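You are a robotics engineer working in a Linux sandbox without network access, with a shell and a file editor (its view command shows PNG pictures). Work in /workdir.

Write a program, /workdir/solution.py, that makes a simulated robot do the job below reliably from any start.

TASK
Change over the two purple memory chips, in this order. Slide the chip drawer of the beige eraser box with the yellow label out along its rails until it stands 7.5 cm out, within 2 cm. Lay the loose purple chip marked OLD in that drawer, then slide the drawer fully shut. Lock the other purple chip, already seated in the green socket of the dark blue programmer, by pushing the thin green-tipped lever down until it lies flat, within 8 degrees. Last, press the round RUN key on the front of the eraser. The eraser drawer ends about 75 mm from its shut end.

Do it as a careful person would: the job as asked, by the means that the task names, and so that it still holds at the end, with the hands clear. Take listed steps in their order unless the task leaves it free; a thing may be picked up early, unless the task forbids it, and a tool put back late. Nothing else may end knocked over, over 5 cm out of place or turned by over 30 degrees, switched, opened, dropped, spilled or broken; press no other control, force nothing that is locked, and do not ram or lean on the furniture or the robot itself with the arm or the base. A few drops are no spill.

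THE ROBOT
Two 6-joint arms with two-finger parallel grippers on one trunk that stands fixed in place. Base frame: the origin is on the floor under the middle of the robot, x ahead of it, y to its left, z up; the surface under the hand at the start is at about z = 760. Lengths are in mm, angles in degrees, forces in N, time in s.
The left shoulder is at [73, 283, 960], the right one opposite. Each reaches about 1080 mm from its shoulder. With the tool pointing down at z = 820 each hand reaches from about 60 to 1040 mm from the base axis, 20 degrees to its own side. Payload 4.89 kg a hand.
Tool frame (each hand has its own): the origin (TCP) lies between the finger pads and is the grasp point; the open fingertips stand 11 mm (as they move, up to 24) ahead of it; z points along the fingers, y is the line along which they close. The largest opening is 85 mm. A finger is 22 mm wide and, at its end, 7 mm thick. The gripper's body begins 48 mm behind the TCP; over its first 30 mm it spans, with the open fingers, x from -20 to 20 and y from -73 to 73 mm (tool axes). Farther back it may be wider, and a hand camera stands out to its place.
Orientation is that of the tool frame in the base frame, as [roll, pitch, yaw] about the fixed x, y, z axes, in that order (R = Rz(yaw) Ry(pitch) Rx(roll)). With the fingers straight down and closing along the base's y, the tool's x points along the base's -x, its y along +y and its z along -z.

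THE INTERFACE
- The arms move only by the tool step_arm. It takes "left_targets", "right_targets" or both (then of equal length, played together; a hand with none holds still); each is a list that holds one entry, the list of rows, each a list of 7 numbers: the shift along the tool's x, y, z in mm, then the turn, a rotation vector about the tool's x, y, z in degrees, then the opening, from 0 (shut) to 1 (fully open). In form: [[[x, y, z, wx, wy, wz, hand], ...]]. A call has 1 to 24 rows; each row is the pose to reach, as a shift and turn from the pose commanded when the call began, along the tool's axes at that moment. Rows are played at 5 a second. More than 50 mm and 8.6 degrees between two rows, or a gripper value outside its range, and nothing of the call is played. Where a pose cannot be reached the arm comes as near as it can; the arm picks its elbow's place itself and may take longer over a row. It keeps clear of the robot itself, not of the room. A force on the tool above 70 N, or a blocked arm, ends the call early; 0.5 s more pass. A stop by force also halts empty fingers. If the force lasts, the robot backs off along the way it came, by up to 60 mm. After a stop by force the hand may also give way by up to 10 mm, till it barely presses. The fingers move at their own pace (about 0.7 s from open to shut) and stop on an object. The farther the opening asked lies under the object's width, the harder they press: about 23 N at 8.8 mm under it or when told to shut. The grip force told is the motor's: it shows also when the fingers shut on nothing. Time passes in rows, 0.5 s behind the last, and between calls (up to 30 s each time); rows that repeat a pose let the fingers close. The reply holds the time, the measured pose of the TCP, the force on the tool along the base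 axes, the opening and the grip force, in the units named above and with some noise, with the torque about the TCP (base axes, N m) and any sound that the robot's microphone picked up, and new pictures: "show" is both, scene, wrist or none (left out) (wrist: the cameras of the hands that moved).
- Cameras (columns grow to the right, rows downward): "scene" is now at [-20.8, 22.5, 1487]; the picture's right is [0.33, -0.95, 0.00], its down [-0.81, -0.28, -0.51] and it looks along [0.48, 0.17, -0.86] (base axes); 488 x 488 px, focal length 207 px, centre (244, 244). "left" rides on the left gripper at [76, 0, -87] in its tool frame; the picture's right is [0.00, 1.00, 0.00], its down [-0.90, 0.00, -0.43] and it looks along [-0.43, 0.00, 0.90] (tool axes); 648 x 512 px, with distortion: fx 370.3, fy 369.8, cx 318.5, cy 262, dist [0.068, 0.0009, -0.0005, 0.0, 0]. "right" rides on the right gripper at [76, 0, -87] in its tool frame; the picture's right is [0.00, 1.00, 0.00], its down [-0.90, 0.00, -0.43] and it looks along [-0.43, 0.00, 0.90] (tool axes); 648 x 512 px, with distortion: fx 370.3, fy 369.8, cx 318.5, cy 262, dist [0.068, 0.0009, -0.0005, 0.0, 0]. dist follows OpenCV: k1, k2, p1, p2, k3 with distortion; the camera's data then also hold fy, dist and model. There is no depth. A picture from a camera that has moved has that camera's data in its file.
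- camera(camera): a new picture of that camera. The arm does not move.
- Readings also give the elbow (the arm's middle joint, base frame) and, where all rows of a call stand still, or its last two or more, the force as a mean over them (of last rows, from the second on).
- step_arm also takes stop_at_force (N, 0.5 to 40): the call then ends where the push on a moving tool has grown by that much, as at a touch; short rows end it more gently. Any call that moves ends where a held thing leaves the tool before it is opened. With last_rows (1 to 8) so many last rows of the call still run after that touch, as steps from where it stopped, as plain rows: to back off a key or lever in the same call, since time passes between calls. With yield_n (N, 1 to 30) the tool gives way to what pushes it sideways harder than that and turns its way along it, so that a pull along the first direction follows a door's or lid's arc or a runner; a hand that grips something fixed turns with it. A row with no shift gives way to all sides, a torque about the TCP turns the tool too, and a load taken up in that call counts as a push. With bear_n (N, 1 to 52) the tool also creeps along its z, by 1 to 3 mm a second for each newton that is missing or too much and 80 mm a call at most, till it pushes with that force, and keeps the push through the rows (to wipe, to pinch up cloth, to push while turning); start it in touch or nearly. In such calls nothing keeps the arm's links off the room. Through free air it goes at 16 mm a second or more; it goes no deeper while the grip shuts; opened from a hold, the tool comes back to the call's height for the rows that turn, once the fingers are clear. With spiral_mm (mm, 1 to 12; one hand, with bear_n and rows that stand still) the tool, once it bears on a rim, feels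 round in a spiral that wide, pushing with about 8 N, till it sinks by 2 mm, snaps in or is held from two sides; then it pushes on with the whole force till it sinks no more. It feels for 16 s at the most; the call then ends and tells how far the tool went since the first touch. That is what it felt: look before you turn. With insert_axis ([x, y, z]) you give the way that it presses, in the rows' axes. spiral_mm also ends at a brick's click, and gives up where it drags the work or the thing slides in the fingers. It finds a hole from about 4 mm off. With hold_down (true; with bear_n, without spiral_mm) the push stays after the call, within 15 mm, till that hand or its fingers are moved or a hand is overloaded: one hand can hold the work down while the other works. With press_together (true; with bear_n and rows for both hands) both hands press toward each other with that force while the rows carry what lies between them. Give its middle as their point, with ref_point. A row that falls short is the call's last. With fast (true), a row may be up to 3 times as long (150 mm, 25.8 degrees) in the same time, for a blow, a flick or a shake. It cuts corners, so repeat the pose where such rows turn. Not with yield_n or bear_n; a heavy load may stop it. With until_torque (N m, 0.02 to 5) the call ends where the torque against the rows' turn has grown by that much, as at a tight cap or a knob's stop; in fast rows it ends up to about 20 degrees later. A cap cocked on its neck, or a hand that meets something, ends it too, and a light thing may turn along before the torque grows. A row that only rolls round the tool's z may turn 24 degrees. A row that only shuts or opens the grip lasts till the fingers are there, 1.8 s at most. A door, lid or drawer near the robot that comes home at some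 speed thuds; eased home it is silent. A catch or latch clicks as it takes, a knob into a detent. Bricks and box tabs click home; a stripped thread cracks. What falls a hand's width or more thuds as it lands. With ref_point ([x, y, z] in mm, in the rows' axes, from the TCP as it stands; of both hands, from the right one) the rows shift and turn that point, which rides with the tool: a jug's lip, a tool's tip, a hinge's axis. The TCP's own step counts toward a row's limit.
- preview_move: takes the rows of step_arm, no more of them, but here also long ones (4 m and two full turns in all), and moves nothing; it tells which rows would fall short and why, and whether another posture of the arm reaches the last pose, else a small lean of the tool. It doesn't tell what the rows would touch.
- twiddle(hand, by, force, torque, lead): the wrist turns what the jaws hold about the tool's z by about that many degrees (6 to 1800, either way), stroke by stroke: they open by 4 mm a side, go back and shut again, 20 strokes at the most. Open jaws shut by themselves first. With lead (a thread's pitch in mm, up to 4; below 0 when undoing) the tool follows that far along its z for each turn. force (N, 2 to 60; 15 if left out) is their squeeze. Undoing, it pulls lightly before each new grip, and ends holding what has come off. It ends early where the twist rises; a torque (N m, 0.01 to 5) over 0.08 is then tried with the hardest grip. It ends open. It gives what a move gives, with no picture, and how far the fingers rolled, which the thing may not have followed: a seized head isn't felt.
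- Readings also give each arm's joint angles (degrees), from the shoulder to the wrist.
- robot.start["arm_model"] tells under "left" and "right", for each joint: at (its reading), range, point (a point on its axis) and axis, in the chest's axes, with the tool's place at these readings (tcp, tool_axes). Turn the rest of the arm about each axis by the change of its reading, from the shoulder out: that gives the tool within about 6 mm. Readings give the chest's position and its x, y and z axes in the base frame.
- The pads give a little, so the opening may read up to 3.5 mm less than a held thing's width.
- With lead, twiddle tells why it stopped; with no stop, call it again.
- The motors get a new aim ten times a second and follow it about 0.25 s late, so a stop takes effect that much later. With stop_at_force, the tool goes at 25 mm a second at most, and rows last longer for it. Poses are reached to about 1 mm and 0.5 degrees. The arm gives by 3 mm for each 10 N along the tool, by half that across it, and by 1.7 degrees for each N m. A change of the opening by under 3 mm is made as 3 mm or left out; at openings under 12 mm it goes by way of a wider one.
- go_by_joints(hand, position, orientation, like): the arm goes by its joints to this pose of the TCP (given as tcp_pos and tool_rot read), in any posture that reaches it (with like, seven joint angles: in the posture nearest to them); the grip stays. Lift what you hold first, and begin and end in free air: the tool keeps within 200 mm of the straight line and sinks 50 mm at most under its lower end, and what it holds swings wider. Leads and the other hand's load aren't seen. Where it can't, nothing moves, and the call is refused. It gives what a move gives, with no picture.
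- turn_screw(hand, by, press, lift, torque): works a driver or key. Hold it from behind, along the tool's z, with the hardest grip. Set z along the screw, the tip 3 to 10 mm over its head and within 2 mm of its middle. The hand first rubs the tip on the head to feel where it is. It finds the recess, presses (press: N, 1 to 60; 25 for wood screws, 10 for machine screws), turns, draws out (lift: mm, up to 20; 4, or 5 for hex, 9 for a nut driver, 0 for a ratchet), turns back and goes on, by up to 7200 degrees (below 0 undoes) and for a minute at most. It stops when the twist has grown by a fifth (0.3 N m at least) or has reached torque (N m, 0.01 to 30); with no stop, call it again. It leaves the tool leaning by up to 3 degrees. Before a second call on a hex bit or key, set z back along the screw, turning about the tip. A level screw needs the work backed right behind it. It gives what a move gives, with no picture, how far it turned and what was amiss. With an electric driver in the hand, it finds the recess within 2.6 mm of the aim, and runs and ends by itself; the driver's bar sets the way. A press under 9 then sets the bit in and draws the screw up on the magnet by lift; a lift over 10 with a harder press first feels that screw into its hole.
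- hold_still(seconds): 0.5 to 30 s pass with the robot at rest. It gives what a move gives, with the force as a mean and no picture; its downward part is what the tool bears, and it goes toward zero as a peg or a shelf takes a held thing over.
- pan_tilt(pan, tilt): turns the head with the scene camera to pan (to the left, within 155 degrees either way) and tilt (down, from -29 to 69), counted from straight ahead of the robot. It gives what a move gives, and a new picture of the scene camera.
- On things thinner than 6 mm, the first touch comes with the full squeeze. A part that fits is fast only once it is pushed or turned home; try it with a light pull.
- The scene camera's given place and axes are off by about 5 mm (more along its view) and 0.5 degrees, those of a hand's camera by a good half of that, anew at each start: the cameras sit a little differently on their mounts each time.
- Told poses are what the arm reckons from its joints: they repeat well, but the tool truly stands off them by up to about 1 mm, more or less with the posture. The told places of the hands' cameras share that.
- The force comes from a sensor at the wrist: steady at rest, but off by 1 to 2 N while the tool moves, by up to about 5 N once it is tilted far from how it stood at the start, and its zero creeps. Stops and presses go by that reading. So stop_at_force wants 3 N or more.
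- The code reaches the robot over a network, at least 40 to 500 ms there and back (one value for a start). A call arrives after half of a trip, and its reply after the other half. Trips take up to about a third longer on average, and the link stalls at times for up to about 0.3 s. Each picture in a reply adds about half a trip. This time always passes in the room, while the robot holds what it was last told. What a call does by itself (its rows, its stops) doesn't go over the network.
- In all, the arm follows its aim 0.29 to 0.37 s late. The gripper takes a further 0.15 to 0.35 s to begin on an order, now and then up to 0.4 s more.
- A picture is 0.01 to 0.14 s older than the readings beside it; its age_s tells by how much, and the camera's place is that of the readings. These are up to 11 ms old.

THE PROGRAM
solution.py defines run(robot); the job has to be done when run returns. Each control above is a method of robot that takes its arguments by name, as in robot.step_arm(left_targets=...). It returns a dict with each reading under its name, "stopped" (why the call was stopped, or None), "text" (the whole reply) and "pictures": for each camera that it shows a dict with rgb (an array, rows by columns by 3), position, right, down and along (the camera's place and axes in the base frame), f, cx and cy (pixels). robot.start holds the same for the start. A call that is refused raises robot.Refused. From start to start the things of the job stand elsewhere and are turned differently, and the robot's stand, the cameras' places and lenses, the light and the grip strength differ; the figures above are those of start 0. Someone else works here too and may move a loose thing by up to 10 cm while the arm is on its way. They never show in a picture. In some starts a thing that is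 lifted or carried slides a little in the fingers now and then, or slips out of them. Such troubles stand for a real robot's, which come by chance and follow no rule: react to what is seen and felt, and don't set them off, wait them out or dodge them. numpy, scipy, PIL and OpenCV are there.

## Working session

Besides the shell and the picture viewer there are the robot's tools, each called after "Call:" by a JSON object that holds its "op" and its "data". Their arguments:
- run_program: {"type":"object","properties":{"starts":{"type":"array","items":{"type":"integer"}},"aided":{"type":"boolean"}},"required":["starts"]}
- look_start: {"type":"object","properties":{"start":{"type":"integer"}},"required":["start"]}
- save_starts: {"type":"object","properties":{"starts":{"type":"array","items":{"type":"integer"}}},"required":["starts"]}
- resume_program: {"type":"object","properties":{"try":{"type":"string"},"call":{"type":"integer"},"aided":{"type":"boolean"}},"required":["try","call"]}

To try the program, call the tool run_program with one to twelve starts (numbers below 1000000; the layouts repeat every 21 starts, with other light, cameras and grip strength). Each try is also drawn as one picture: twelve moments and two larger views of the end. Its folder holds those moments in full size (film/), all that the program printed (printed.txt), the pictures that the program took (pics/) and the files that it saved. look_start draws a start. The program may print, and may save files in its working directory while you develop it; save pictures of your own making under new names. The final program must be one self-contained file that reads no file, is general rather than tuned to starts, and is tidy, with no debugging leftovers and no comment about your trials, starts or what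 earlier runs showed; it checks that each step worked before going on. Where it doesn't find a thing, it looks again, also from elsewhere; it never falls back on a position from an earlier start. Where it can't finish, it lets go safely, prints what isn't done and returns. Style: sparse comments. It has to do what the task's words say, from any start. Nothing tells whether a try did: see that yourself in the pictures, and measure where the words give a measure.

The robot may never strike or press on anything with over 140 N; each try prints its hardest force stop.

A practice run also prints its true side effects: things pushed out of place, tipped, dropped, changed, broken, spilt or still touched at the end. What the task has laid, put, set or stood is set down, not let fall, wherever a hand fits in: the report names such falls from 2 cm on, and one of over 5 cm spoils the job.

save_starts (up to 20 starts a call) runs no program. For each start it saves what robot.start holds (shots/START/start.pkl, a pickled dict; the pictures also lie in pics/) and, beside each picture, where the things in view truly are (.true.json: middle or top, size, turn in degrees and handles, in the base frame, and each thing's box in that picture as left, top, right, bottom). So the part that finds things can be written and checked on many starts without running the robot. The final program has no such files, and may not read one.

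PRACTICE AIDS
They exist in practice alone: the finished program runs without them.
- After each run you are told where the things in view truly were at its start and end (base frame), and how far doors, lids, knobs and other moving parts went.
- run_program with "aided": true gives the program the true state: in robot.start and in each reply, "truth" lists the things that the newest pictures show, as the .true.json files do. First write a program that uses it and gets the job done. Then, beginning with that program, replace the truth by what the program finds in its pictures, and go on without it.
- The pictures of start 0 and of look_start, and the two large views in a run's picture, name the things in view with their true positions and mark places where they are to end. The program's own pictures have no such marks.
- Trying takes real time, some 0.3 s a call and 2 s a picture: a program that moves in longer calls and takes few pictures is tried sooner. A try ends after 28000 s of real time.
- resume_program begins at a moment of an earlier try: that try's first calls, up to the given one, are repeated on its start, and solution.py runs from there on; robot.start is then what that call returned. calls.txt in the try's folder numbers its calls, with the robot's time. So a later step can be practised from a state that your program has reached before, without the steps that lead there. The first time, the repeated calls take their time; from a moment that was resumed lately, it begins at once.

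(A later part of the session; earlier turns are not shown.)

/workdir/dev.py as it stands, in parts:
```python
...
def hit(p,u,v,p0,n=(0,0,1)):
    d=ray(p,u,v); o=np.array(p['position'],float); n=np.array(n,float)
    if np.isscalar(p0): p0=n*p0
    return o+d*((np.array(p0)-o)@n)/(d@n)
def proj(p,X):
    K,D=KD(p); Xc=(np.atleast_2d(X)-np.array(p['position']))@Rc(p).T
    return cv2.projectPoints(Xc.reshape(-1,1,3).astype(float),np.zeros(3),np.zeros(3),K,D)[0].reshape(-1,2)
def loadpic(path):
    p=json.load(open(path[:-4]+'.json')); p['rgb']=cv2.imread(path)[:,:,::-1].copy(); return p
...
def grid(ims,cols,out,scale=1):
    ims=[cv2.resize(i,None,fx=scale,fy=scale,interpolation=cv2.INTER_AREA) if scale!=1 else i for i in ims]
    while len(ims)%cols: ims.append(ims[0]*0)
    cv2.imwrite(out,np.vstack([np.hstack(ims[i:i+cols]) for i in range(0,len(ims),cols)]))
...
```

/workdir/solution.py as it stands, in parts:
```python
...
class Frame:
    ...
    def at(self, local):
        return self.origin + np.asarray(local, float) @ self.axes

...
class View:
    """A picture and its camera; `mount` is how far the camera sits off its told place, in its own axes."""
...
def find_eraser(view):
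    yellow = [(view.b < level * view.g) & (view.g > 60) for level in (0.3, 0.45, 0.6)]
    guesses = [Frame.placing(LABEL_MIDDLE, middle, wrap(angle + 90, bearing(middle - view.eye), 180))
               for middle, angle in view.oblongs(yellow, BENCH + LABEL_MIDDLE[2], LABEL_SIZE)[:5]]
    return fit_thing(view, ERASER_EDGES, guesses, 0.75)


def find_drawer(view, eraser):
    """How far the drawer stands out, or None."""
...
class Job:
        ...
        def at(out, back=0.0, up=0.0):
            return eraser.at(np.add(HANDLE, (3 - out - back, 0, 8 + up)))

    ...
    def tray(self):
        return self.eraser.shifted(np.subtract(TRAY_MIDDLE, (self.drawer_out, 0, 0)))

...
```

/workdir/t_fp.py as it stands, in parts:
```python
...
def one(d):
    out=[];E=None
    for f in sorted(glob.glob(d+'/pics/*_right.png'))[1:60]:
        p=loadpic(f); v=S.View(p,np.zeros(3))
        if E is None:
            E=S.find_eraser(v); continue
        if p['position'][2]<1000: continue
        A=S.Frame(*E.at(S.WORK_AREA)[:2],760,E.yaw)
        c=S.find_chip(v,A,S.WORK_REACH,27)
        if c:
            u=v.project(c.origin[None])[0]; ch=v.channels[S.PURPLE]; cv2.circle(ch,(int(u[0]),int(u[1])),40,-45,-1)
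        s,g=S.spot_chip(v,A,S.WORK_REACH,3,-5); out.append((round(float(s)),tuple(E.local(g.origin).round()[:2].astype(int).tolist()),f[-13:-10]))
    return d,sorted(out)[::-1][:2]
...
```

Call:
{"op": "run_program", "data": {"starts": [105,106,107,108,109,110,111,112,113,114,115,116]}}

```text
start 105: the program ran to its end; ended at 149 s after 54 calls; force stops 0; side effects: none; picture: runs/025_start105/film.png
truly, at the start (base frame, mm): eraser drawer middle [835.0, 130.0, 773.0], slid to 30.0 (shut 0.0, open 85.0); used memory chip middle [360.0, -76.0, 763.0], turned -66.0 degrees; eraser tray top [820.0, 130.0, 769.0], turned -90.0 degrees; socket lever middle [605.0, 78.0, 809.0], turned to 50.0 degrees (shut 0.0, open 88.0); eraser start key middle [809.0, 88.0, 824.0], slid to -0.0 (shut 0.0, open 2.0); lamp arm middle [603.0, 179.0, 1172.0], turned to 50.0 degrees (shut 0.0, open 50.0); desk lamp switch middle [519.0, 218.0, 795.0], slid to -0.0 (shut 0.0, open 2.0); lamp shade middle [874.0, -54.0, 1209.0], turned to 0.0 degrees (shut 0.0, open 40.0); static memory chip middle [647.0, -160.0, 768.0], turned -94.0 degrees; timer chip middle [648.0, -198.0, 768.0], turned -85.0 degrees; chip tray middle [648.0, -140.0, 766.0], turned -90.0 degrees; write key middle [623.0, 12.0, 789.0], slid to -0.0 (shut 0.0, open 2.0); green wire reel middle [550.0, 578.0, 1046.0], turned -90.0 degrees; enter key middle [727.0, -121.0, 790.0], slid to -0.0 (shut 0.0, open 2.0); memory test key middle [727.0, -167.0, 790.0], slid to -0.0 (shut 0.0, open 2.0); serial terminal middle [794.0, -144.0, 835.0], turned -90.0 degrees
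truly, at the end (base frame, mm): eraser drawer middle [866.0, 129.0, 773.0], slid to 0.0 (shut 0.0, open 85.0); used memory chip middle [850.0, 128.0, 774.0], turned -89.0 degrees; eraser tray top [851.0, 129.0, 769.0], turned -90.0 degrees; socket lever middle [599.0, 78.0, 795.0], turned to 88.0 degrees (shut 0.0, open 88.0); eraser start key middle [810.0, 87.0, 824.0], slid to -0.0 (shut 0.0, open 2.0); blank memory chip middle [645.0, 62.0, 799.0], turned -90.0 degrees; write key middle [623.0, 12.0, 789.0], slid to -0.0 (shut 0.0, open 2.0); blank check key middle [655.0, 12.0, 789.0], slid to -0.0 (shut 0.0, open 2.0); chip programmer middle [645.0, 40.0, 779.0], turned -90.0 degrees; desk lamp switch middle [519.0, 218.0, 795.0], slid to -0.0 (shut 0.0, open 2.0); lamp arm middle [603.0, 179.0, 1172.0], turned to 50.0 degrees (shut 0.0, open 50.0); terminal power key middle [727.0, -75.0, 790.0], slid to -0.0 (shut 0.0, open 2.0); programmer cable middle [748.0, -2.0, 766.0]; chip tray middle [648.0, -140.0, 766.0], turned -90.0 degrees; enter key middle [727.0, -121.0, 790.0], slid to -0.0 (shut 0.0, open 2.0); static memory chip middle [647.0, -160.0, 768.0], turned -94.0 degrees
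truly, parts that move: eraser drawer slides from 0 (shut) to 85 (open) mm: 30 at the start, -0 to 75.9 on the way, 0 at the end; socket lever turns from 0 (shut) to 88 (open) degrees: 50 at the start, 50 to 88 on the way, 88 at the end; eraser start key slides from 0 (shut) to 2 (open) mm: -0 at the start, -0 to 1.5 on the way, -0 at the end; lamp arm turns from 0 (shut) to 50 (open) degrees: 50 at the start, 50 to 50 on the way, 50 at the end; desk lamp switch slides from 0 (shut) to 2 (open) mm: -0 at the start, -0 to -0 on the way, -0 at the end; lamp shade turns from 0 (shut) to 40 (open) degrees: 0 at the start, 0 to 0 on the way, 0 at the end; write key slides from 0 (shut) to 2 (open) mm: -0 at the start, -0 to -0 on the way, -0 at the end; enter key slides from 0 (shut) to 2 (open) mm: -0 at the start, -0 to -0 on the way, -0 at the end
all steps done

start 106: the program ran to its end; ended at 135 s after 54 calls; force stops 0; side effects: none; picture: runs/025_start106/film.png
truly, at the start (base frame, mm): eraser drawer middle [935.0, 80.0, 773.0], slid to 30.0 (shut 0.0, open 85.0); used memory chip middle [500.0, -148.0, 763.0], turned 125.0 degrees; eraser tray top [920.0, 80.0, 769.0], turned -90.0 degrees; socket lever middle [705.0, 28.0, 809.0], turned to 50.0 degrees (shut 0.0, open 88.0); eraser start key middle [909.0, 38.0, 824.0], slid to -0.0 (shut 0.0, open 2.0); desk lamp switch middle [619.0, 168.0, 795.0], slid to -0.0 (shut 0.0, open 2.0); lamp arm middle [703.0, 129.0, 1172.0], turned to 50.0 degrees (shut 0.0, open 50.0); timer chip middle [748.0, -248.0, 768.0], turned -85.0 degrees; static memory chip middle [747.0, -210.0, 768.0], turned -94.0 degrees; chip tray middle [748.0, -190.0, 766.0], turned -90.0 degrees; steel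 tweezers middle [768.0, -314.0, 764.0], turned -6.0 degrees; tweezer leg middle [760.0, -309.0, 763.0], turned to 0.0 degrees (shut 0.0, open 4.0); green wire reel middle [650.0, 528.0, 1046.0], turned -90.0 degrees; capture key middle [827.0, -263.0, 790.0], slid to -0.0 (shut 0.0, open 2.0); memory test key middle [827.0, -217.0, 790.0], slid to -0.0 (shut 0.0, open 2.0); enter key middle [827.0, -171.0, 790.0], slid to -0.0 (shut 0.0, open 2.0)
truly, at the end (base frame, mm): eraser drawer middle [966.0, 79.0, 773.0], slid to 0.0 (shut 0.0, open 85.0); eraser tray top [951.0, 79.0, 769.0], turned -90.0 degrees; socket lever middle [699.0, 28.0, 795.0], turned to 88.0 degrees (shut 0.0, open 88.0); eraser start key middle [909.0, 37.0, 824.0], slid to -0.0 (shut 0.0, open 2.0); blank memory chip middle [745.0, 12.0, 799.0], turned -90.0 degrees; write key middle [723.0, -38.0, 789.0], slid to -0.0 (shut 0.0, open 2.0); blank check key middle [755.0, -38.0, 789.0], slid to -0.0 (shut 0.0, open 2.0); chip programmer middle [745.0, -10.0, 779.0], turned -90.0 degrees; desk lamp switch middle [619.0, 168.0, 795.0], slid to -0.0 (shut 0.0, open 2.0); terminal power key middle [827.0, -125.0, 790.0], slid to -0.0 (shut 0.0, open 2.0); lamp arm middle [703.0, 129.0, 1172.0], turned to 50.0 degrees (shut 0.0, open 50.0); programmer cable middle [848.0, -52.0, 766.0]; chip tray middle [748.0, -190.0, 766.0], turned -90.0 degrees; enter key middle [827.0, -171.0, 790.0], slid to -0.0 (shut 0.0, open 2.0); static memory chip middle [747.0, -210.0, 768.0], turned -94.0 degrees; memory test key middle [827.0, -217.0, 790.0], slid to -0.0 (shut 0.0, open 2.0)
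truly, parts that move: eraser drawer slides from 0 (shut) to 85 (open) mm: 30 at the start, -0 to 75.6 on the way, 0 at the end; socket lever turns from 0 (shut) to 88 (open) degrees: 50 at the start, 50 to 88 on the way, 88 at the end; eraser start key slides from 0 (shut) to 2 (open) mm: -0 at the start, -0 to 1.5 on the way, -0 at the end; desk lamp switch slides from 0 (shut) to 2 (open) mm: -0 at the start, -0 to -0 on the way, -0 at the end; lamp arm turns from 0 (shut) to 50 (open) degrees: 50 at the start, 50 to 50 on the way, 50 at the end; tweezer leg turns from 0 (shut) to 4 (open) degrees: 0 at the start, 0 to 0 on the way, 0 at the end; capture key slides from 0 (shut) to 2 (open) mm: -0 at the start, -0 to -0 on the way, -0 at the end; memory test key slides from 0 (shut) to 2 (open) mm: -0 at the start, -0 to -0 on the way, -0 at the end
all steps done

start 107: the program ran to its end; ended at 145 s after 54 calls; force stops 0; side effects: none; picture: runs/025_start107/film.png
truly, at the start (base frame, mm): eraser drawer middle [935.0, 30.0, 773.0], slid to 30.0 (shut 0.0, open 85.0); used memory chip middle [661.0, -101.0, 763.0], turned -31.0 degrees; eraser tray top [920.0, 30.0, 769.0], turned -90.0 degrees; socket lever middle [705.0, -22.0, 809.0], turned to 50.0 degrees (shut 0.0, open 88.0); eraser start key middle [909.0, -12.0, 824.0], slid to -0.0 (shut 0.0, open 2.0); lamp arm middle [703.0, 79.0, 1172.0], turned to 50.0 degrees (shut 0.0, open 50.0); black wire reel middle [670.0, 402.0, 1046.0], turned -90.0 degrees; desk lamp switch middle [619.0, 118.0, 795.0], slid to -0.0 (shut 0.0, open 2.0); green wire reel middle [650.0, 478.0, 1046.0], turned -90.0 degrees; write key middle [723.0, -88.0, 789.0], slid to -0.0 (shut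 0.0, open 2.0); static memory chip middle [747.0, -260.0, 768.0], turned -94.0 degrees; chip tray middle [748.0, -240.0, 766.0], turned -90.0 degrees; blank check key middle [755.0, -88.0, 789.0], slid to -0.0 (shut 0.0, open 2.0); timer chip middle [748.0, -298.0, 768.0], turned -85.0 degrees; blank memory chip middle [745.0, -38.0, 799.0], turned -90.0 degrees; chip programmer middle [745.0, -60.0, 779.0], turned -90.0 degrees
truly, at the end (base frame, mm): eraser drawer middle [966.0, 32.0, 773.0], slid to 0.1 (shut 0.0, open 85.0); used memory chip middle [950.0, 33.0, 774.0], turned -91.0 degrees; eraser tray top [951.0, 32.0, 769.0], turned -91.0 degrees; socket lever middle [699.0, -22.0, 795.0], turned to 88.0 degrees (shut 0.0, open 88.0); eraser start key middle [910.0, -10.0, 824.0], slid to -0.0 (shut 0.0, open 2.0); blank memory chip middle [745.0, -38.0, 799.0], turned -90.0 degrees; write key middle [723.0, -88.0, 789.0], slid to -0.0 (shut 0.0, open 2.0); blank check key middle [755.0, -88.0, 789.0], slid to -0.0 (shut 0.0, open 2.0); chip programmer middle [745.0, -60.0, 779.0], turned -90.0 degrees; desk lamp switch middle [619.0, 118.0, 795.0], slid to -0.0 (shut 0.0, open 2.0); lamp arm middle [703.0, 79.0, 1172.0], turned to 50.0 degrees (shut 0.0, open 50.0); terminal power key middle [827.0, -175.0, 790.0], slid to -0.0 (shut 0.0, open 2.0); black wire reel middle [670.0, 402.0, 1046.0], turned -90.0 degrees; programmer cable middle [848.0, -102.0, 766.0]; chip tray middle [748.0, -240.0, 766.0], turned -90.0 degrees; enter key middle [827.0, -221.0, 790.0], slid to -0.0 (shut 0.0, open 2.0)
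truly, parts that move: eraser drawer slides from 0 (shut) to 85 (open) mm: 30 at the start, -0 to 72.7 on the way, 0.1 at the end; socket lever turns from 0 (shut) to 88 (open) degrees: 50 at the start, 50 to 88 on the way, 88 at the end; eraser start key slides from 0 (shut) to 2 (open) mm: -0 at the start, -0 to 1.5 on the way, -0 at the end; lamp arm turns from 0 (shut) to 50 (open) degrees: 50 at the start, 50 to 50 on the way, 50 at the end; desk lamp switch slides from 0 (shut) to 2 (open) mm: -0 at the start, -0 to -0 on the way, -0 at the end; write key slides from 0 (shut) to 2 (open) mm: -0 at the start, -0 to -0 on the way, -0 at the end; blank check key slides from 0 (shut) to 2 (open) mm: -0 at the start, -0 to -0 on the way, -0 at the end; terminal power key slides from 0 (shut) to 2 (open) mm: -0 at the start, -0 to -0 on the way, -0 at the end
all steps done

start 108: the program ran to its end; ended at 141 s after 53 calls; force stops 0; side effects: none; picture: runs/025_start108/film.png
truly, at the start (base frame, mm): eraser drawer middle [885.0, -20.0, 773.0], slid to 30.0 (shut 0.0, open 85.0); used memory chip middle [622.0, 37.0, 763.0], turned -12.0 degrees; eraser tray top [870.0, -20.0, 769.0], turned -90.0 degrees; socket lever middle [655.0, -72.0, 809.0], turned to 50.0 degrees (shut 0.0, open 88.0); green wire reel middle [600.0, 428.0, 1046.0], turned -90.0 degrees; lamp arm middle [653.0, 29.0, 1172.0], turned to 50.0 degrees (shut 0.0, open 50.0); desk lamp switch middle [569.0, 68.0, 795.0], slid to -0.0 (shut 0.0, open 2.0); static memory chip middle [697.0, -310.0, 768.0], turned -94.0 degrees; write key middle [673.0, -138.0, 789.0], slid to -0.0 (shut 0.0, open 2.0); chip tray middle [698.0, -290.0, 766.0], turned -90.0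 degrees; timer chip middle [698.0, -348.0, 768.0], turned -85.0 degrees; blank check key middle [705.0, -138.0, 789.0], slid to -0.0 (shut 0.0, open 2.0); blank memory chip middle [695.0, -88.0, 799.0], turned -90.0 degrees; enter key middle [777.0, -271.0, 790.0], slid to -0.0 (shut 0.0, open 2.0); memory test key middle [777.0, -317.0, 790.0], slid to -0.0 (shut 0.0, open 2.0); red wire reel middle [600.0, 580.0, 1046.0], turned -90.0 degrees
truly, at the end (base frame, mm): eraser drawer middle [917.0, -20.0, 773.0], slid to 0.0 (shut 0.0, open 85.0); used memory chip middle [901.0, -20.0, 774.0], turned -90.0 degrees; eraser tray top [902.0, -20.0, 769.0], turned -90.0 degrees; socket lever middle [649.0, -72.0, 795.0], turned to 88.0 degrees (shut 0.0, open 88.0); eraser start key middle [860.0, -61.0, 824.0], slid to -0.0 (shut 0.0, open 2.0); blank memory chip middle [695.0, -88.0, 799.0], turned -90.0 degrees; write key middle [673.0, -138.0, 789.0], slid to -0.0 (shut 0.0, open 2.0); blank check key middle [705.0, -138.0, 789.0], slid to -0.0 (shut 0.0, open 2.0); chip programmer middle [695.0, -110.0, 779.0], turned -90.0 degrees; desk lamp switch middle [569.0, 68.0, 795.0], slid to -0.0 (shut 0.0, open 2.0); terminal power key middle [777.0, -225.0, 790.0], slid to -0.0 (shut 0.0, open 2.0); programmer cable middle [798.0, -152.0, 766.0]; chip tray middle [698.0, -290.0, 766.0], turned -90.0 degrees; enter key middle [777.0, -271.0, 790.0], slid to -0.0 (shut 0.0, open 2.0); green wire reel middle [600.0, 428.0, 1046.0], turned -90.0 degrees; static memory chip middle [697.0, -310.0, 768.0], turned -94.0 degrees
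truly, parts that move: eraser drawer slides from 0 (shut) to 85 (open) mm: 30 at the start, -0 to 74.2 on the way, 0 at the end; socket lever turns from 0 (shut) to 88 (open) degrees: 50 at the start, 50 to 88 on the way, 88 at the end; lamp arm turns from 0 (shut) to 50 (open) degrees: 50 at the start, 50 to 50 on the way, 50 at the end; desk lamp switch slides from 0 (shut) to 2 (open) mm: -0 at the start, -0 to -0 on the way, -0 at the end; write key slides from 0 (shut) to 2 (open) mm: -0 at the start, -0 to -0 on the way, -0 at the end; blank check key slides from 0 (shut) to 2 (open) mm: -0 at the start, -0 to -0 on the way, -0 at the end; enter key slides from 0 (shut) to 2 (open) mm: -0 at the start, -0 to -0 on the way, -0 at the end; memory test key slides from 0 (shut) to 2 (open) mm: -0 at the start, -0 to -0 on the way, -0 at the end
all steps done

start 109: the program ran to its end; ended at 180 s after 64 calls; force stops 0; side effects: none; picture: runs/025_start109/film.png
truly, at the start (base frame, mm): eraser drawer middle [935.0, 80.0, 773.0], slid to 30.0 (shut 0.0, open 85.0); used memory chip middle [483.0, -144.0, 763.0], turned -134.0 degrees; eraser tray top [920.0, 80.0, 769.0], turned -90.0 degrees; socket lever middle [705.0, 28.0, 809.0], turned to 50.0 degrees (shut 0.0, open 88.0); eraser start key middle [909.0, 38.0, 824.0], slid to -0.0 (shut 0.0, open 2.0); lamp arm middle [703.0, 129.0, 1172.0], turned to 50.0 degrees (shut 0.0, open 50.0); green wire reel middle [650.0, 528.0, 1046.0], turned -90.0 degrees; desk lamp switch middle [619.0, 168.0, 795.0], slid to -0.0 (shut 0.0, open 2.0); yellow wire reel middle [670.0, 604.0, 1046.0], turned -90.0 degrees; tape measure middle [845.0, 520.0, 1064.0], turned -95.0 degrees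; write key middle [723.0, -38.0, 789.0], slid to -0.0 (shut 0.0, open 2.0); static memory chip middle [747.0, -210.0, 768.0], turned -94.0 degrees; chip tray middle [748.0, -190.0, 766.0], turned -90.0 degrees; timer chip middle [748.0, -248.0, 768.0], turned -85.0 degrees; red wire reel middle [650.0, 680.0, 1046.0], turned -90.0 degrees; blank check key middle [755.0, -38.0, 789.0], slid to -0.0 (shut 0.0, open 2.0)
truly, at the end (base frame, mm): eraser drawer middle [966.0, 80.0, 773.0], slid to 0.0 (shut 0.0, open 85.0); eraser tray top [950.0, 80.0, 769.0], turned -90.0 degrees; socket lever middle [699.0, 28.0, 795.0], turned to 88.0 degrees (shut 0.0, open 88.0); eraser start key middle [909.0, 38.0, 824.0], slid to -0.0 (shut 0.0, open 2.0); blank memory chip middle [745.0, 12.0, 799.0], turned -90.0 degrees; write key middle [723.0, -38.0, 789.0], slid to -0.0 (shut 0.0, open 2.0); blank check key middle [755.0, -38.0, 789.0], slid to -0.0 (shut 0.0, open 2.0); chip programmer middle [745.0, -10.0, 779.0], turned -90.0 degrees; desk lamp switch middle [619.0, 168.0, 795.0], slid to -0.0 (shut 0.0, open 2.0); lamp arm middle [703.0, 129.0, 1172.0], turned to 50.0 degrees (shut 0.0, open 50.0); terminal power key middle [827.0, -125.0, 790.0], slid to -0.0 (shut 0.0, open 2.0); programmer cable middle [848.0, -52.0, 766.0]; chip tray middle [748.0, -190.0, 766.0], turned -90.0 degrees; enter key middle [827.0, -171.0, 790.0], slid to -0.0 (shut 0.0, open 2.0); static memory chip middle [747.0, -210.0, 768.0], turned -94.0 degrees; green wire reel middle [650.0, 528.0, 1046.0], turned -90.0 degrees
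truly, parts that move: eraser drawer slides from 0 (shut) to 85 (open) mm: 30 at the start, -0 to 74.6 on the way, 0 at the end; socket lever turns from 0 (shut) to 88 (open) degrees: 50 at the start, 50 to 88 on the way, 88 at the end; eraser start key slides from 0 (shut) to 2 (open) mm: -0 at the start, -0 to 1.5 on the way, -0 at the end; lamp arm turns from 0 (shut) to 50 (open) degrees: 50 at the start, 50 to 50 on the way, 50 at the end; desk lamp switch slides from 0 (shut) to 2 (open) mm: -0 at the start, -0 to -0 on the way, -0 at the end; write key slides from 0 (shut) to 2 (open) mm: -0 at the start, -0 to -0 on the way, -0 at the end; blank check key slides from 0 (shut) to 2 (open) mm: -0 at the start, -0 to -0 on the way, -0 at the end; terminal power key slides from 0 (shut) to 2 (open) mm: -0 at the start, -0 to -0 on the way, -0 at the end
setback: the chip is not where it was seen
all steps done

start 110: the program ran to its end; ended at 138 s after 54 calls; force stops 0; side effects: none; picture: runs/025_start110/film.png
truly, at the start (base frame, mm): eraser drawer middle [935.0, -20.0, 773.0], slid to 30.0 (shut 0.0, open 85.0); used memory chip middle [606.0, -271.0, 763.0], turned 149.0 degrees; eraser tray top [920.0, -20.0, 769.0], turned -90.0 degrees; socket lever middle [705.0, -72.0, 809.0], turned to 50.0 degrees (shut 0.0, open 88.0); eraser start key middle [909.0, -62.0, 824.0], slid to -0.0 (shut 0.0, open 2.0); lamp arm middle [703.0, 29.0, 1172.0], turned to 50.0 degrees (shut 0.0, open 50.0); black wire reel middle [670.0, 352.0, 1046.0], turned -90.0 degrees; green wire reel middle [650.0, 428.0, 1046.0], turned -90.0 degrees; desk lamp switch middle [619.0, 68.0, 795.0], slid to -0.0 (shut 0.0, open 2.0); timer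 chip middle [748.0, -348.0, 768.0], turned -85.0 degrees; static memory chip middle [747.0, -310.0, 768.0], turned -94.0 degrees; steel tweezers middle [768.0, -414.0, 764.0], turned -6.0 degrees; tweezer leg middle [760.0, -409.0, 763.0], turned to 0.0 degrees (shut 0.0, open 4.0); yellow wire reel middle [670.0, 504.0, 1046.0], turned -90.0 degrees; chip tray middle [748.0, -290.0, 766.0], turned -90.0 degrees; capture key middle [827.0, -363.0, 790.0], slid to -0.0 (shut 0.0, open 2.0)
truly, at the end (base frame, mm): eraser drawer middle [966.0, -19.0, 773.0], slid to 0.0 (shut 0.0, open 85.0); eraser tray top [951.0, -19.0, 769.0], turned -91.0 degrees; socket lever middle [699.0, -72.0, 795.0], turned to 88.0 degrees (shut 0.0, open 88.0); eraser start key middle [909.0, -61.0, 824.0], slid to -0.0 (shut 0.0, open 2.0); blank memory chip middle [745.0, -88.0, 799.0], turned -90.0 degrees; write key middle [723.0, -138.0, 789.0], slid to -0.0 (shut 0.0, open 2.0); blank check key middle [755.0, -138.0, 789.0], slid to -0.0 (shut 0.0, open 2.0); chip programmer middle [745.0, -110.0, 779.0], turned -90.0 degrees; lamp arm middle [703.0, 29.0, 1172.0], turned to 50.0 degrees (shut 0.0, open 50.0); desk lamp switch middle [619.0, 68.0, 795.0], slid to -0.0 (shut 0.0, open 2.0); black wire reel middle [670.0, 352.0, 1046.0], turned -90.0 degrees; terminal power key middle [827.0, -225.0, 790.0], slid to -0.0 (shut 0.0, open 2.0); programmer cable middle [848.0, -152.0, 766.0]; chip tray middle [748.0, -290.0, 766.0], turned -90.0 degrees; enter key middle [827.0, -271.0, 790.0], slid to -0.0 (shut 0.0, open 2.0); static memory chip middle [747.0, -310.0, 768.0], turned -94.0 degrees
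truly, parts that move: eraser drawer slides from 0 (shut) to 85 (open) mm: 30 at the start, -0 to 75.4 on the way, 0 at the end; socket lever turns from 0 (shut) to 88 (open) degrees: 50 at the start, 50 to 88 on the way, 88 at the end; eraser start key slides from 0 (shut) to 2 (open) mm: -0 at the start, -0 to 1.5 on the way, -0 at the end; lamp arm turns from 0 (shut) to 50 (open) degrees: 50 at the start, 50 to 50 on the way, 50 at the end; desk lamp switch slides from 0 (shut) to 2 (open) mm: -0 at the start, -0 to -0 on the way, -0 at the end; tweezer leg turns from 0 (shut) to 4 (open) degrees: 0 at the start, 0 to 0 on the way, 0 at the end; capture key slides from 0 (shut) to 2 (open) mm: -0 at the start, -0 to -0 on the way, -0 at the end; write key slides from 0 (shut) to 2 (open) mm: -0 at the start, -0 to -0 on the way, -0 at the end
all steps done

start 111: the program ran to its end; ended at 136 s after 54 calls; force stops 0; side effects: none; picture: runs/025_start111/film.png
truly, at the start (base frame, mm): eraser drawer middle [935.0, 30.0, 773.0], slid to 30.0 (shut 0.0, open 85.0); used memory chip middle [539.0, -148.0, 763.0], turned -106.0 degrees; eraser tray top [920.0, 30.0, 769.0], turned -90.0 degrees; socket lever middle [705.0, -22.0, 809.0], turned to 50.0 degrees (shut 0.0, open 88.0); eraser start key middle [909.0, -12.0, 824.0], slid to -0.0 (shut 0.0, open 2.0); black wire reel middle [670.0, 402.0, 1046.0], turned -90.0 degrees; lamp arm middle [703.0, 79.0, 1172.0], turned to 50.0 degrees (shut 0.0, open 50.0); green wire reel middle [650.0, 478.0, 1046.0], turned -90.0 degrees; desk lamp switch middle [619.0, 118.0, 795.0], slid to -0.0 (shut 0.0, open 2.0); yellow wire reel middle [670.0, 554.0, 1046.0], turned -90.0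 degrees; static memory chip middle [747.0, -260.0, 768.0], turned -94.0 degrees; timer chip middle [748.0, -298.0, 768.0], turned -85.0 degrees; chip tray middle [748.0, -240.0, 766.0], turned -90.0 degrees; write key middle [723.0, -88.0, 789.0], slid to -0.0 (shut 0.0, open 2.0); steel tweezers middle [768.0, -364.0, 764.0], turned -6.0 degrees; tweezer leg middle [760.0, -359.0, 763.0], turned to 0.0 degrees (shut 0.0, open 4.0)
truly, at the end (base frame, mm): eraser drawer middle [966.0, 30.0, 773.0], slid to 0.0 (shut 0.0, open 85.0); eraser tray top [950.0, 30.0, 769.0], turned -90.0 degrees; socket lever middle [699.0, -22.0, 795.0], turned to 88.0 degrees (shut 0.0, open 88.0); eraser start key middle [909.0, -11.0, 824.0], slid to -0.0 (shut 0.0, open 2.0); blank memory chip middle [745.0, -38.0, 799.0], turned -90.0 degrees; write key middle [723.0, -88.0, 789.0], slid to -0.0 (shut 0.0, open 2.0); blank check key middle [755.0, -88.0, 789.0], slid to -0.0 (shut 0.0, open 2.0); chip programmer middle [745.0, -60.0, 779.0], turned -90.0 degrees; desk lamp switch middle [619.0, 118.0, 795.0], slid to -0.0 (shut 0.0, open 2.0); black wire reel middle [670.0, 402.0, 1046.0], turned -90.0 degrees; terminal power key middle [827.0, -175.0, 790.0], slid to -0.0 (shut 0.0, open 2.0); programmer cable middle [848.0, -102.0, 766.0]; lamp arm middle [703.0, 79.0, 1172.0], turned to 50.0 degrees (shut 0.0, open 50.0); chip tray middle [748.0, -240.0, 766.0], turned -90.0 degrees; enter key middle [827.0, -221.0, 790.0], slid to -0.0 (shut 0.0, open 2.0); static memory chip middle [747.0, -260.0, 768.0], turned -94.0 degrees
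truly, parts that move: eraser drawer slides from 0 (shut) to 85 (open) mm: 30 at the start, -0 to 75.3 on the way, 0 at the end; socket lever turns from 0 (shut) to 88 (open) degrees: 50 at the start, 50 to 88 on the way, 88 at the end; eraser start key slides from 0 (shut) to 2 (open) mm: -0 at the start, -0 to 1.5 on the way, -0 at the end; lamp arm turns from 0 (shut) to 50 (open) degrees: 50 at the start, 50 to 50 on the way, 50 at the end; desk lamp switch slides from 0 (shut) to 2 (open) mm: -0 at the start, -0 to -0 on the way, -0 at the end; write key slides from 0 (shut) to 2 (open) mm: -0 at the start, -0 to -0 on the way, -0 at the end; tweezer leg turns from 0 (shut) to 4 (open) degrees: 0 at the start, 0 to 0 on the way, 0 at the end; blank check key slides from 0 (shut) to 2 (open) mm: -0 at the start, -0 to -0 on the way, -0 at the end
all steps done

start 112: the program ran to its end; ended at 136 s after 54 calls; force stops 0; side effects: none; picture: runs/025_start112/film.png
truly, at the start (base frame, mm): eraser drawer middle [885.0, 80.0, 773.0], slid to 30.0 (shut 0.0, open 85.0); used memory chip middle [552.0, -156.0, 763.0], turned -30.0 degrees; eraser tray top [870.0, 80.0, 769.0], turned -90.0 degrees; socket lever middle [655.0, 28.0, 809.0], turned to 50.0 degrees (shut 0.0, open 88.0); eraser start key middle [859.0, 38.0, 824.0], slid to -0.0 (shut 0.0, open 2.0); lamp arm middle [653.0, 129.0, 1172.0], turned to 50.0 degrees (shut 0.0, open 50.0); green wire reel middle [600.0, 528.0, 1046.0], turned -90.0 degrees; yellow wire reel middle [620.0, 604.0, 1046.0], turned -90.0 degrees; desk lamp switch middle [569.0, 168.0, 795.0], slid to -0.0 (shut 0.0, open 2.0); write key middle [673.0, -38.0, 789.0], slid to -0.0 (shut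 0.0, open 2.0); static memory chip middle [697.0, -210.0, 768.0], turned -94.0 degrees; blank check key middle [705.0, -38.0, 789.0], slid to -0.0 (shut 0.0, open 2.0); chip tray middle [698.0, -190.0, 766.0], turned -90.0 degrees; blank memory chip middle [695.0, 12.0, 799.0], turned -90.0 degrees; timer chip middle [698.0, -248.0, 768.0], turned -85.0 degrees; chip programmer middle [695.0, -10.0, 779.0], turned -90.0 degrees
truly, at the end (base frame, mm): eraser drawer middle [915.0, 80.0, 773.0], slid to 0.0 (shut 0.0, open 85.0); eraser tray top [900.0, 80.0, 769.0], turned -90.0 degrees; socket lever middle [649.0, 28.0, 795.0], turned to 88.0 degrees (shut 0.0, open 88.0); eraser start key middle [859.0, 38.0, 824.0], slid to -0.0 (shut 0.0, open 2.0); blank memory chip middle [695.0, 12.0, 799.0], turned -90.0 degrees; write key middle [673.0, -38.0, 789.0], slid to -0.0 (shut 0.0, open 2.0); blank check key middle [705.0, -38.0, 789.0], slid to -0.0 (shut 0.0, open 2.0); chip programmer middle [695.0, -10.0, 779.0], turned -90.0 degrees; desk lamp switch middle [569.0, 168.0, 795.0], slid to -0.0 (shut 0.0, open 2.0); lamp arm middle [653.0, 129.0, 1172.0], turned to 50.0 degrees (shut 0.0, open 50.0); terminal power key middle [777.0, -125.0, 790.0], slid to -0.0 (shut 0.0, open 2.0); programmer cable middle [798.0, -52.0, 766.0]; chip tray middle [698.0, -190.0, 766.0], turned -90.0 degrees; enter key middle [777.0, -171.0, 790.0], slid to -0.0 (shut 0.0, open 2.0); static memory chip middle [697.0, -210.0, 768.0], turned -94.0 degrees; green wire reel middle [600.0, 528.0, 1046.0], turned -90.0 degrees
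truly, parts that move: eraser drawer slides from 0 (shut) to 85 (open) mm: 30 at the start, -0 to 75.1 on the way, 0 at the end; socket lever turns from 0 (shut) to 88 (open) degrees: 50 at the start, 50 to 88 on the way, 88 at the end; eraser start key slides from 0 (shut) to 2 (open) mm: -0 at the start, -0 to 1.5 on the way, -0 at the end; lamp arm turns from 0 (shut) to 50 (open) degrees: 50 at the start, 50 to 50 on the way, 50 at the end; desk lamp switch slides from 0 (shut) to 2 (open) mm: -0 at the start, -0 to -0 on the way, -0 at the end; write key slides from 0 (shut) to 2 (open) mm: -0 at the start, -0 to -0 on the way, -0 at the end; blank check key slides from 0 (shut) to 2 (open) mm: -0 at the start, -0 to -0 on the way, -0 at the end; terminal power key slides from 0 (shut) to 2 (open) mm: -0 at the start, -0 to -0 on the way, -0 at the end
all steps done

start 113: the program ran to its end; ended at 161 s after 54 calls; force stops 0; side effects: none; picture: runs/025_start113/film.png
truly, at the start (base frame, mm): eraser drawer middle [935.0, 30.0, 773.0], slid to 30.0 (shut 0.0, open 85.0); used memory chip middle [561.0, -189.0, 763.0], turned -140.0 degrees; eraser tray top [920.0, 30.0, 769.0], turned -90.0 degrees; socket lever middle [705.0, -22.0, 809.0], turned to 50.0 degrees (shut 0.0, open 88.0); lamp arm middle [703.0, 79.0, 1172.0], turned to 50.0 degrees (shut 0.0, open 50.0); black wire reel middle [670.0, 402.0, 1046.0], turned -90.0 degrees; green wire reel middle [650.0, 478.0, 1046.0], turned -90.0 degrees; write key middle [723.0, -88.0, 789.0], slid to -0.0 (shut 0.0, open 2.0); blank check key middle [755.0, -88.0, 789.0], slid to -0.0 (shut 0.0, open 2.0); static memory chip middle [747.0, -260.0, 768.0], turned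 -94.0 degrees; chip tray middle [748.0, -240.0, 766.0], turned -90.0 degrees; blank memory chip middle [745.0, -38.0, 799.0], turned -90.0 degrees; timer chip middle [748.0, -298.0, 768.0], turned -85.0 degrees; terminal power key middle [827.0, -175.0, 790.0], slid to -0.0 (shut 0.0, open 2.0); enter key middle [827.0, -221.0, 790.0], slid to -0.0 (shut 0.0, open 2.0); desk lamp switch middle [619.0, 118.0, 795.0], slid to -0.0 (shut 0.0, open 2.0)
truly, at the end (base frame, mm): eraser drawer middle [967.0, 31.0, 773.0], slid to 0.0 (shut 0.0, open 85.0); eraser tray top [952.0, 31.0, 769.0], turned -91.0 degrees; socket lever middle [699.0, -22.0, 795.0], turned to 88.0 degrees (shut 0.0, open 88.0); eraser start key middle [910.0, -11.0, 824.0], slid to -0.0 (shut 0.0, open 2.0); blank memory chip middle [745.0, -38.0, 799.0], turned -90.0 degrees; write key middle [723.0, -88.0, 789.0], slid to -0.0 (shut 0.0, open 2.0); blank check key middle [755.0, -88.0, 789.0], slid to -0.0 (shut 0.0, open 2.0); chip programmer middle [745.0, -60.0, 779.0], turned -90.0 degrees; lamp arm middle [703.0, 79.0, 1172.0], turned to 50.0 degrees (shut 0.0, open 50.0); black wire reel middle [670.0, 402.0, 1046.0], turned -90.0 degrees; desk lamp switch middle [619.0, 118.0, 795.0], slid to -0.0 (shut 0.0, open 2.0); terminal power key middle [827.0, -175.0, 790.0], slid to -0.0 (shut 0.0, open 2.0); programmer cable middle [848.0, -102.0, 766.0]; chip tray middle [748.0, -240.0, 766.0], turned -90.0 degrees; green wire reel middle [650.0, 478.0, 1046.0], turned -90.0 degrees; enter key middle [827.0, -221.0, 790.0], slid to -0.0 (shut 0.0, open 2.0)
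truly, parts that move: eraser drawer slides from 0 (shut) to 85 (open) mm: 30 at the start, -0 to 75 on the way, 0 at the end; socket lever turns from 0 (shut) to 88 (open) degrees: 50 at the start, 50 to 88 on the way, 88 at the end; lamp arm turns from 0 (shut) to 50 (open) degrees: 50 at the start, 50 to 50 on the way, 50 at the end; write key slides from 0 (shut) to 2 (open) mm: -0 at the start, -0 to -0 on the way, -0 at the end; blank check key slides from 0 (shut) to 2 (open) mm: -0 at the start, -0 to -0 on the way, -0 at the end; terminal power key slides from 0 (shut) to 2 (open) mm: -0 at the start, -0 to -0 on the way, -0 at the end; enter key slides from 0 (shut) to 2 (open) mm: -0 at the start, -0 to -0 on the way, -0 at the end; desk lamp switch slides from 0 (shut) to 2 (open) mm: -0 at the start, -0 to -0 on the way, -0 at the end
all steps done

start 114: the program ran to its end; ended at 139 s after 53 calls; force stops 0; side effects: none; picture: runs/025_start114/film.png
truly, at the start (base frame, mm): eraser drawer middle [935.0, 30.0, 773.0], slid to 30.0 (shut 0.0, open 85.0); used memory chip middle [446.0, 18.0, 763.0], turned 124.0 degrees; eraser tray top [920.0, 30.0, 769.0], turned -90.0 degrees; socket lever middle [705.0, -22.0, 809.0], turned to 50.0 degrees (shut 0.0, open 88.0); eraser start key middle [909.0, -12.0, 824.0], slid to -0.0 (shut 0.0, open 2.0); green wire reel middle [650.0, 478.0, 1046.0], turned -90.0 degrees; lamp arm middle [703.0, 79.0, 1172.0], turned to 50.0 degrees (shut 0.0, open 50.0); yellow wire reel middle [670.0, 554.0, 1046.0], turned -90.0 degrees; desk lamp switch middle [619.0, 118.0, 795.0], slid to -0.0 (shut 0.0, open 2.0); write key middle [723.0, -88.0, 789.0], slid to -0.0 (shut 0.0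, open 2.0); static memory chip middle [747.0, -260.0, 768.0], turned -94.0 degrees; chip tray middle [748.0, -240.0, 766.0], turned -90.0 degrees; timer chip middle [748.0, -298.0, 768.0], turned -85.0 degrees; blank check key middle [755.0, -88.0, 789.0], slid to -0.0 (shut 0.0, open 2.0); blank memory chip middle [745.0, -38.0, 799.0], turned -90.0 degrees; red wire reel middle [650.0, 630.0, 1046.0], turned -90.0 degrees
truly, at the end (base frame, mm): eraser drawer middle [966.0, 29.0, 773.0], slid to 0.0 (shut 0.0, open 85.0); used memory chip middle [952.0, 29.0, 774.0], turned 90.0 degrees; eraser tray top [951.0, 29.0, 769.0], turned -90.0 degrees; socket lever middle [699.0, -22.0, 795.0], turned to 88.0 degrees (shut 0.0, open 88.0); eraser start key middle [910.0, -13.0, 824.0], slid to -0.0 (shut 0.0, open 2.0); blank memory chip middle [745.0, -38.0, 799.0], turned -90.0 degrees; write key middle [723.0, -88.0, 789.0], slid to -0.0 (shut 0.0, open 2.0); blank check key middle [755.0, -88.0, 789.0], slid to -0.0 (shut 0.0, open 2.0); chip programmer middle [745.0, -60.0, 779.0], turned -90.0 degrees; desk lamp switch middle [619.0, 118.0, 795.0], slid to -0.0 (shut 0.0, open 2.0); terminal power key middle [827.0, -175.0, 790.0], slid to -0.0 (shut 0.0, open 2.0); programmer cable middle [848.0, -102.0, 766.0]; green wire reel middle [650.0, 478.0, 1046.0], turned -90.0 degrees; chip tray middle [748.0, -240.0, 766.0], turned -90.0 degrees; enter key middle [827.0, -221.0, 790.0], slid to -0.0 (shut 0.0, open 2.0); static memory chip middle [747.0, -260.0, 768.0], turned -94.0 degrees
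truly, parts that move: eraser drawer slides from 0 (shut) to 85 (open) mm: 30 at the start, -0 to 75.1 on the way, 0 at the end; socket lever turns from 0 (shut) to 88 (open) degrees: 50 at the start, 50 to 88 on the way, 88 at the end; eraser start key slides from 0 (shut) to 2 (open) mm: -0 at the start, -0 to 1.5 on the way, -0 at the end; lamp arm turns from 0 (shut) to 50 (open) degrees: 50 at the start, 50 to 50 on the way, 50 at the end; desk lamp switch slides from 0 (shut) to 2 (open) mm: -0 at the start, -0 to -0 on the way, -0 at the end; write key slides from 0 (shut) to 2 (open) mm: -0 at the start, -0 to -0 on the way, -0 at the end; blank check key slides from 0 (shut) to 2 (open) mm: -0 at the start, -0 to -0 on the way, -0 at the end; terminal power key slides from 0 (shut) to 2 (open) mm: -0 at the start, -0 to -0 on the way, -0 at the end
all steps done

start 115: the program ran to its end; ended at 135 s after 53 calls; force stops 0; side effects: none; picture: runs/025_start115/film.png
truly, at the start (base frame, mm): eraser drawer middle [935.0, 30.0, 773.0], slid to 30.0 (shut 0.0, open 85.0); used memory chip middle [626.0, 68.0, 763.0], turned -157.0 degrees; eraser tray top [920.0, 30.0, 769.0], turned -90.0 degrees; socket lever middle [705.0, -22.0, 809.0], turned to 50.0 degrees (shut 0.0, open 88.0); eraser start key middle [909.0, -12.0, 824.0], slid to -0.0 (shut 0.0, open 2.0); lamp arm middle [703.0, 79.0, 1172.0], turned to 50.0 degrees (shut 0.0, open 50.0); black wire reel middle [670.0, 402.0, 1046.0], turned -90.0 degrees; write key middle [723.0, -88.0, 789.0], slid to -0.0 (shut 0.0, open 2.0); static memory chip middle [747.0, -260.0, 768.0], turned -94.0 degrees; chip tray middle [748.0, -240.0, 766.0], turned -90.0 degrees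; green wire reel middle [650.0, 478.0, 1046.0], turned -90.0 degrees; timer chip middle [748.0, -298.0, 768.0], turned -85.0 degrees; blank check key middle [755.0, -88.0, 789.0], slid to -0.0 (shut 0.0, open 2.0); desk lamp switch middle [619.0, 118.0, 795.0], slid to -0.0 (shut 0.0, open 2.0); blank memory chip middle [745.0, -38.0, 799.0], turned -90.0 degrees; enter key middle [827.0, -221.0, 790.0], slid to -0.0 (shut 0.0, open 2.0)
truly, at the end (base frame, mm): eraser drawer middle [966.0, 31.0, 773.0], slid to 0.0 (shut 0.0, open 85.0); used memory chip middle [952.0, 32.0, 774.0], turned 88.0 degrees; eraser tray top [951.0, 31.0, 769.0], turned -91.0 degrees; socket lever middle [699.0, -22.0, 795.0], turned to 88.0 degrees (shut 0.0, open 88.0); eraser start key middle [910.0, -11.0, 824.0], slid to -0.0 (shut 0.0, open 2.0); blank memory chip middle [745.0, -38.0, 799.0], turned -90.0 degrees; write key middle [723.0, -88.0, 789.0], slid to -0.0 (shut 0.0, open 2.0); blank check key middle [755.0, -88.0, 789.0], slid to -0.0 (shut 0.0, open 2.0); chip programmer middle [745.0, -60.0, 779.0], turned -90.0 degrees; desk lamp switch middle [619.0, 118.0, 795.0], slid to -0.0 (shut 0.0, open 2.0); lamp arm middle [703.0, 79.0, 1172.0], turned to 50.0 degrees (shut 0.0, open 50.0); terminal power key middle [827.0, -175.0, 790.0], slid to -0.0 (shut 0.0, open 2.0); programmer cable middle [848.0, -102.0, 766.0]; black wire reel middle [670.0, 402.0, 1046.0], turned -90.0 degrees; chip tray middle [748.0, -240.0, 766.0], turned -90.0 degrees; enter key middle [827.0, -221.0, 790.0], slid to -0.0 (shut 0.0, open 2.0)
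truly, parts that move: eraser drawer slides from 0 (shut) to 85 (open) mm: 30 at the start, -0 to 75.2 on the way, 0 at the end; socket lever turns from 0 (shut) to 88 (open) degrees: 50 at the start, 50 to 88 on the way, 88 at the end; eraser start key slides from 0 (shut) to 2 (open) mm: -0 at the start, -0 to 1.5 on the way, -0 at the end; lamp arm turns from 0 (shut) to 50 (open) degrees: 50 at the start, 50 to 50 on the way, 50 at the end; write key slides from 0 (shut) to 2 (open) mm: -0 at the start, -0 to -0 on the way, -0 at the end; blank check key slides from 0 (shut) to 2 (open) mm: -0 at the start, -0 to -0 on the way, -0 at the end; desk lamp switch slides from 0 (shut) to 2 (open) mm: -0 at the start, -0 to -0 on the way, -0 at the end; enter key slides from 0 (shut) to 2 (open) mm: -0 at the start, -0 to -0 on the way, -0 at the end
all steps done

start 116: the program ran to its end; ended at 132 s after 53 calls; force stops 0; side effects: none; picture: runs/025_start116/film.png
truly, at the start (base frame, mm): eraser drawer middle [935.0, 80.0, 773.0], slid to 30.0 (shut 0.0, open 85.0); used memory chip middle [541.0, 62.0, 763.0], turned -23.0 degrees; eraser tray top [920.0, 80.0, 769.0], turned -90.0 degrees; socket lever middle [705.0, 28.0, 809.0], turned to 50.0 degrees (shut 0.0, open 88.0); eraser start key middle [909.0, 38.0, 824.0], slid to -0.0 (shut 0.0, open 2.0); lamp arm middle [703.0, 129.0, 1172.0], turned to 50.0 degrees (shut 0.0, open 50.0); green wire reel middle [650.0, 528.0, 1046.0], turned -90.0 degrees; write key middle [723.0, -38.0, 789.0], slid to -0.0 (shut 0.0, open 2.0); static memory chip middle [747.0, -210.0, 768.0], turned -94.0 degrees; chip tray middle [748.0, -190.0, 766.0], turned -90.0 degrees; blank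 check key middle [755.0, -38.0, 789.0], slid to -0.0 (shut 0.0, open 2.0); timer chip middle [748.0, -248.0, 768.0], turned -85.0 degrees; blank memory chip middle [745.0, 12.0, 799.0], turned -90.0 degrees; chip programmer middle [745.0, -10.0, 779.0], turned -90.0 degrees; desk lamp switch middle [619.0, 168.0, 795.0], slid to -0.0 (shut 0.0, open 2.0); enter key middle [827.0, -171.0, 790.0], slid to -0.0 (shut 0.0, open 2.0)
truly, at the end (base frame, mm): eraser drawer middle [965.0, 79.0, 773.0], slid to 0.0 (shut 0.0, open 85.0); used memory chip middle [950.0, 79.0, 774.0], turned -89.0 degrees; eraser tray top [950.0, 79.0, 769.0], turned -90.0 degrees; socket lever middle [699.0, 28.0, 795.0], turned to 88.0 degrees (shut 0.0, open 88.0); eraser start key middle [909.0, 37.0, 824.0], slid to -0.0 (shut 0.0, open 2.0); blank memory chip middle [745.0, 12.0, 799.0], turned -90.0 degrees; write key middle [723.0, -38.0, 789.0], slid to -0.0 (shut 0.0, open 2.0); blank check key middle [755.0, -38.0, 789.0], slid to -0.0 (shut 0.0, open 2.0); chip programmer middle [745.0, -10.0, 779.0], turned -90.0 degrees; desk lamp switch middle [619.0, 168.0, 795.0], slid to -0.0 (shut 0.0, open 2.0); terminal power key middle [827.0, -125.0, 790.0], slid to -0.0 (shut 0.0, open 2.0); programmer cable middle [848.0, -52.0, 766.0]; lamp arm middle [703.0, 129.0, 1172.0], turned to 50.0 degrees (shut 0.0, open 50.0); chip tray middle [748.0, -190.0, 766.0], turned -90.0 degrees; enter key middle [827.0, -171.0, 790.0], slid to -0.0 (shut 0.0, open 2.0); static memory chip middle [747.0, -210.0, 768.0], turned -94.0 degrees
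truly, parts that move: eraser drawer slides from 0 (shut) to 85 (open) mm: 30 at the start, -0 to 75.6 on the way, 0 at the end; socket lever turns from 0 (shut) to 88 (open) degrees: 50 at the start, 50 to 88 on the way, 88 at the end; eraser start key slides from 0 (shut) to 2 (open) mm: -0 at the start, -0 to 1.5 on the way, -0 at the end; lamp arm turns from 0 (shut) to 50 (open) degrees: 50 at the start, 50 to 50 on the way, 50 at the end; write key slides from 0 (shut) to 2 (open) mm: -0 at the start, -0 to -0 on the way, -0 at the end; blank check key slides from 0 (shut) to 2 (open) mm: -0 at the start, -0 to -0 on the way, -0 at the end; desk lamp switch slides from 0 (shut) to 2 (open) mm: -0 at the start, -0 to -0 on the way, -0 at the end; enter key slides from 0 (shut) to 2 (open) mm: -0 at the start, -0 to -0 on the way, -0 at the end
all steps done
```

```bash
cd /workdir && cat > proof.py <<'E'
import importlib.util,numpy as np,sys
from dev import *
spec=importlib.util.spec_from_file_location('S','solution.py');S=importlib.util.module_from_spec(spec);spec.loader.exec_module(S)
ims=[]
for d in sorted(glob.glob(sys.argv[1])):
    fs=sorted(glob.glob(d+'/pics/*_right.png')); tray=None
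    for f in fs[::-1]:
        p=loadpic(f); v=S.View(p,np.zeros(3)); E=S.find_eraser(v)
        if E and (S.find_drawer(v,E) or 0)>60 and p['position'][0]>E.origin[0]-230: tray=(p,E); break
    def crop(p,X,w=105,h=105):
        u=proj(p,X)[0].astype(int); im=cv2.getRectSubPix(p['rgb'],(2*w,2*h),(float(u[0]),float(u[1])))[::-1,::-1,::-1]
        return cv2.resize((255*(im/255.)**.7).astype(np.uint8),(190,190),interpolation=cv2.INTER_AREA)
    a=crop(tray[0],tray[1].at((-40,0,15)),125,125); b=crop(loadpic(fs[-1]),tray[1].at((0,0,50)),125,125)
    a=a.copy(); cv2.putText(a,d.split('start')[1],(3,18),0,.6,(0,255,0),2); ims.append(np.hstack([a,b]))
grid(ims,4,'v/s.png')
E
python proof.py 'runs/025_*'
```

```text
(no output)
```

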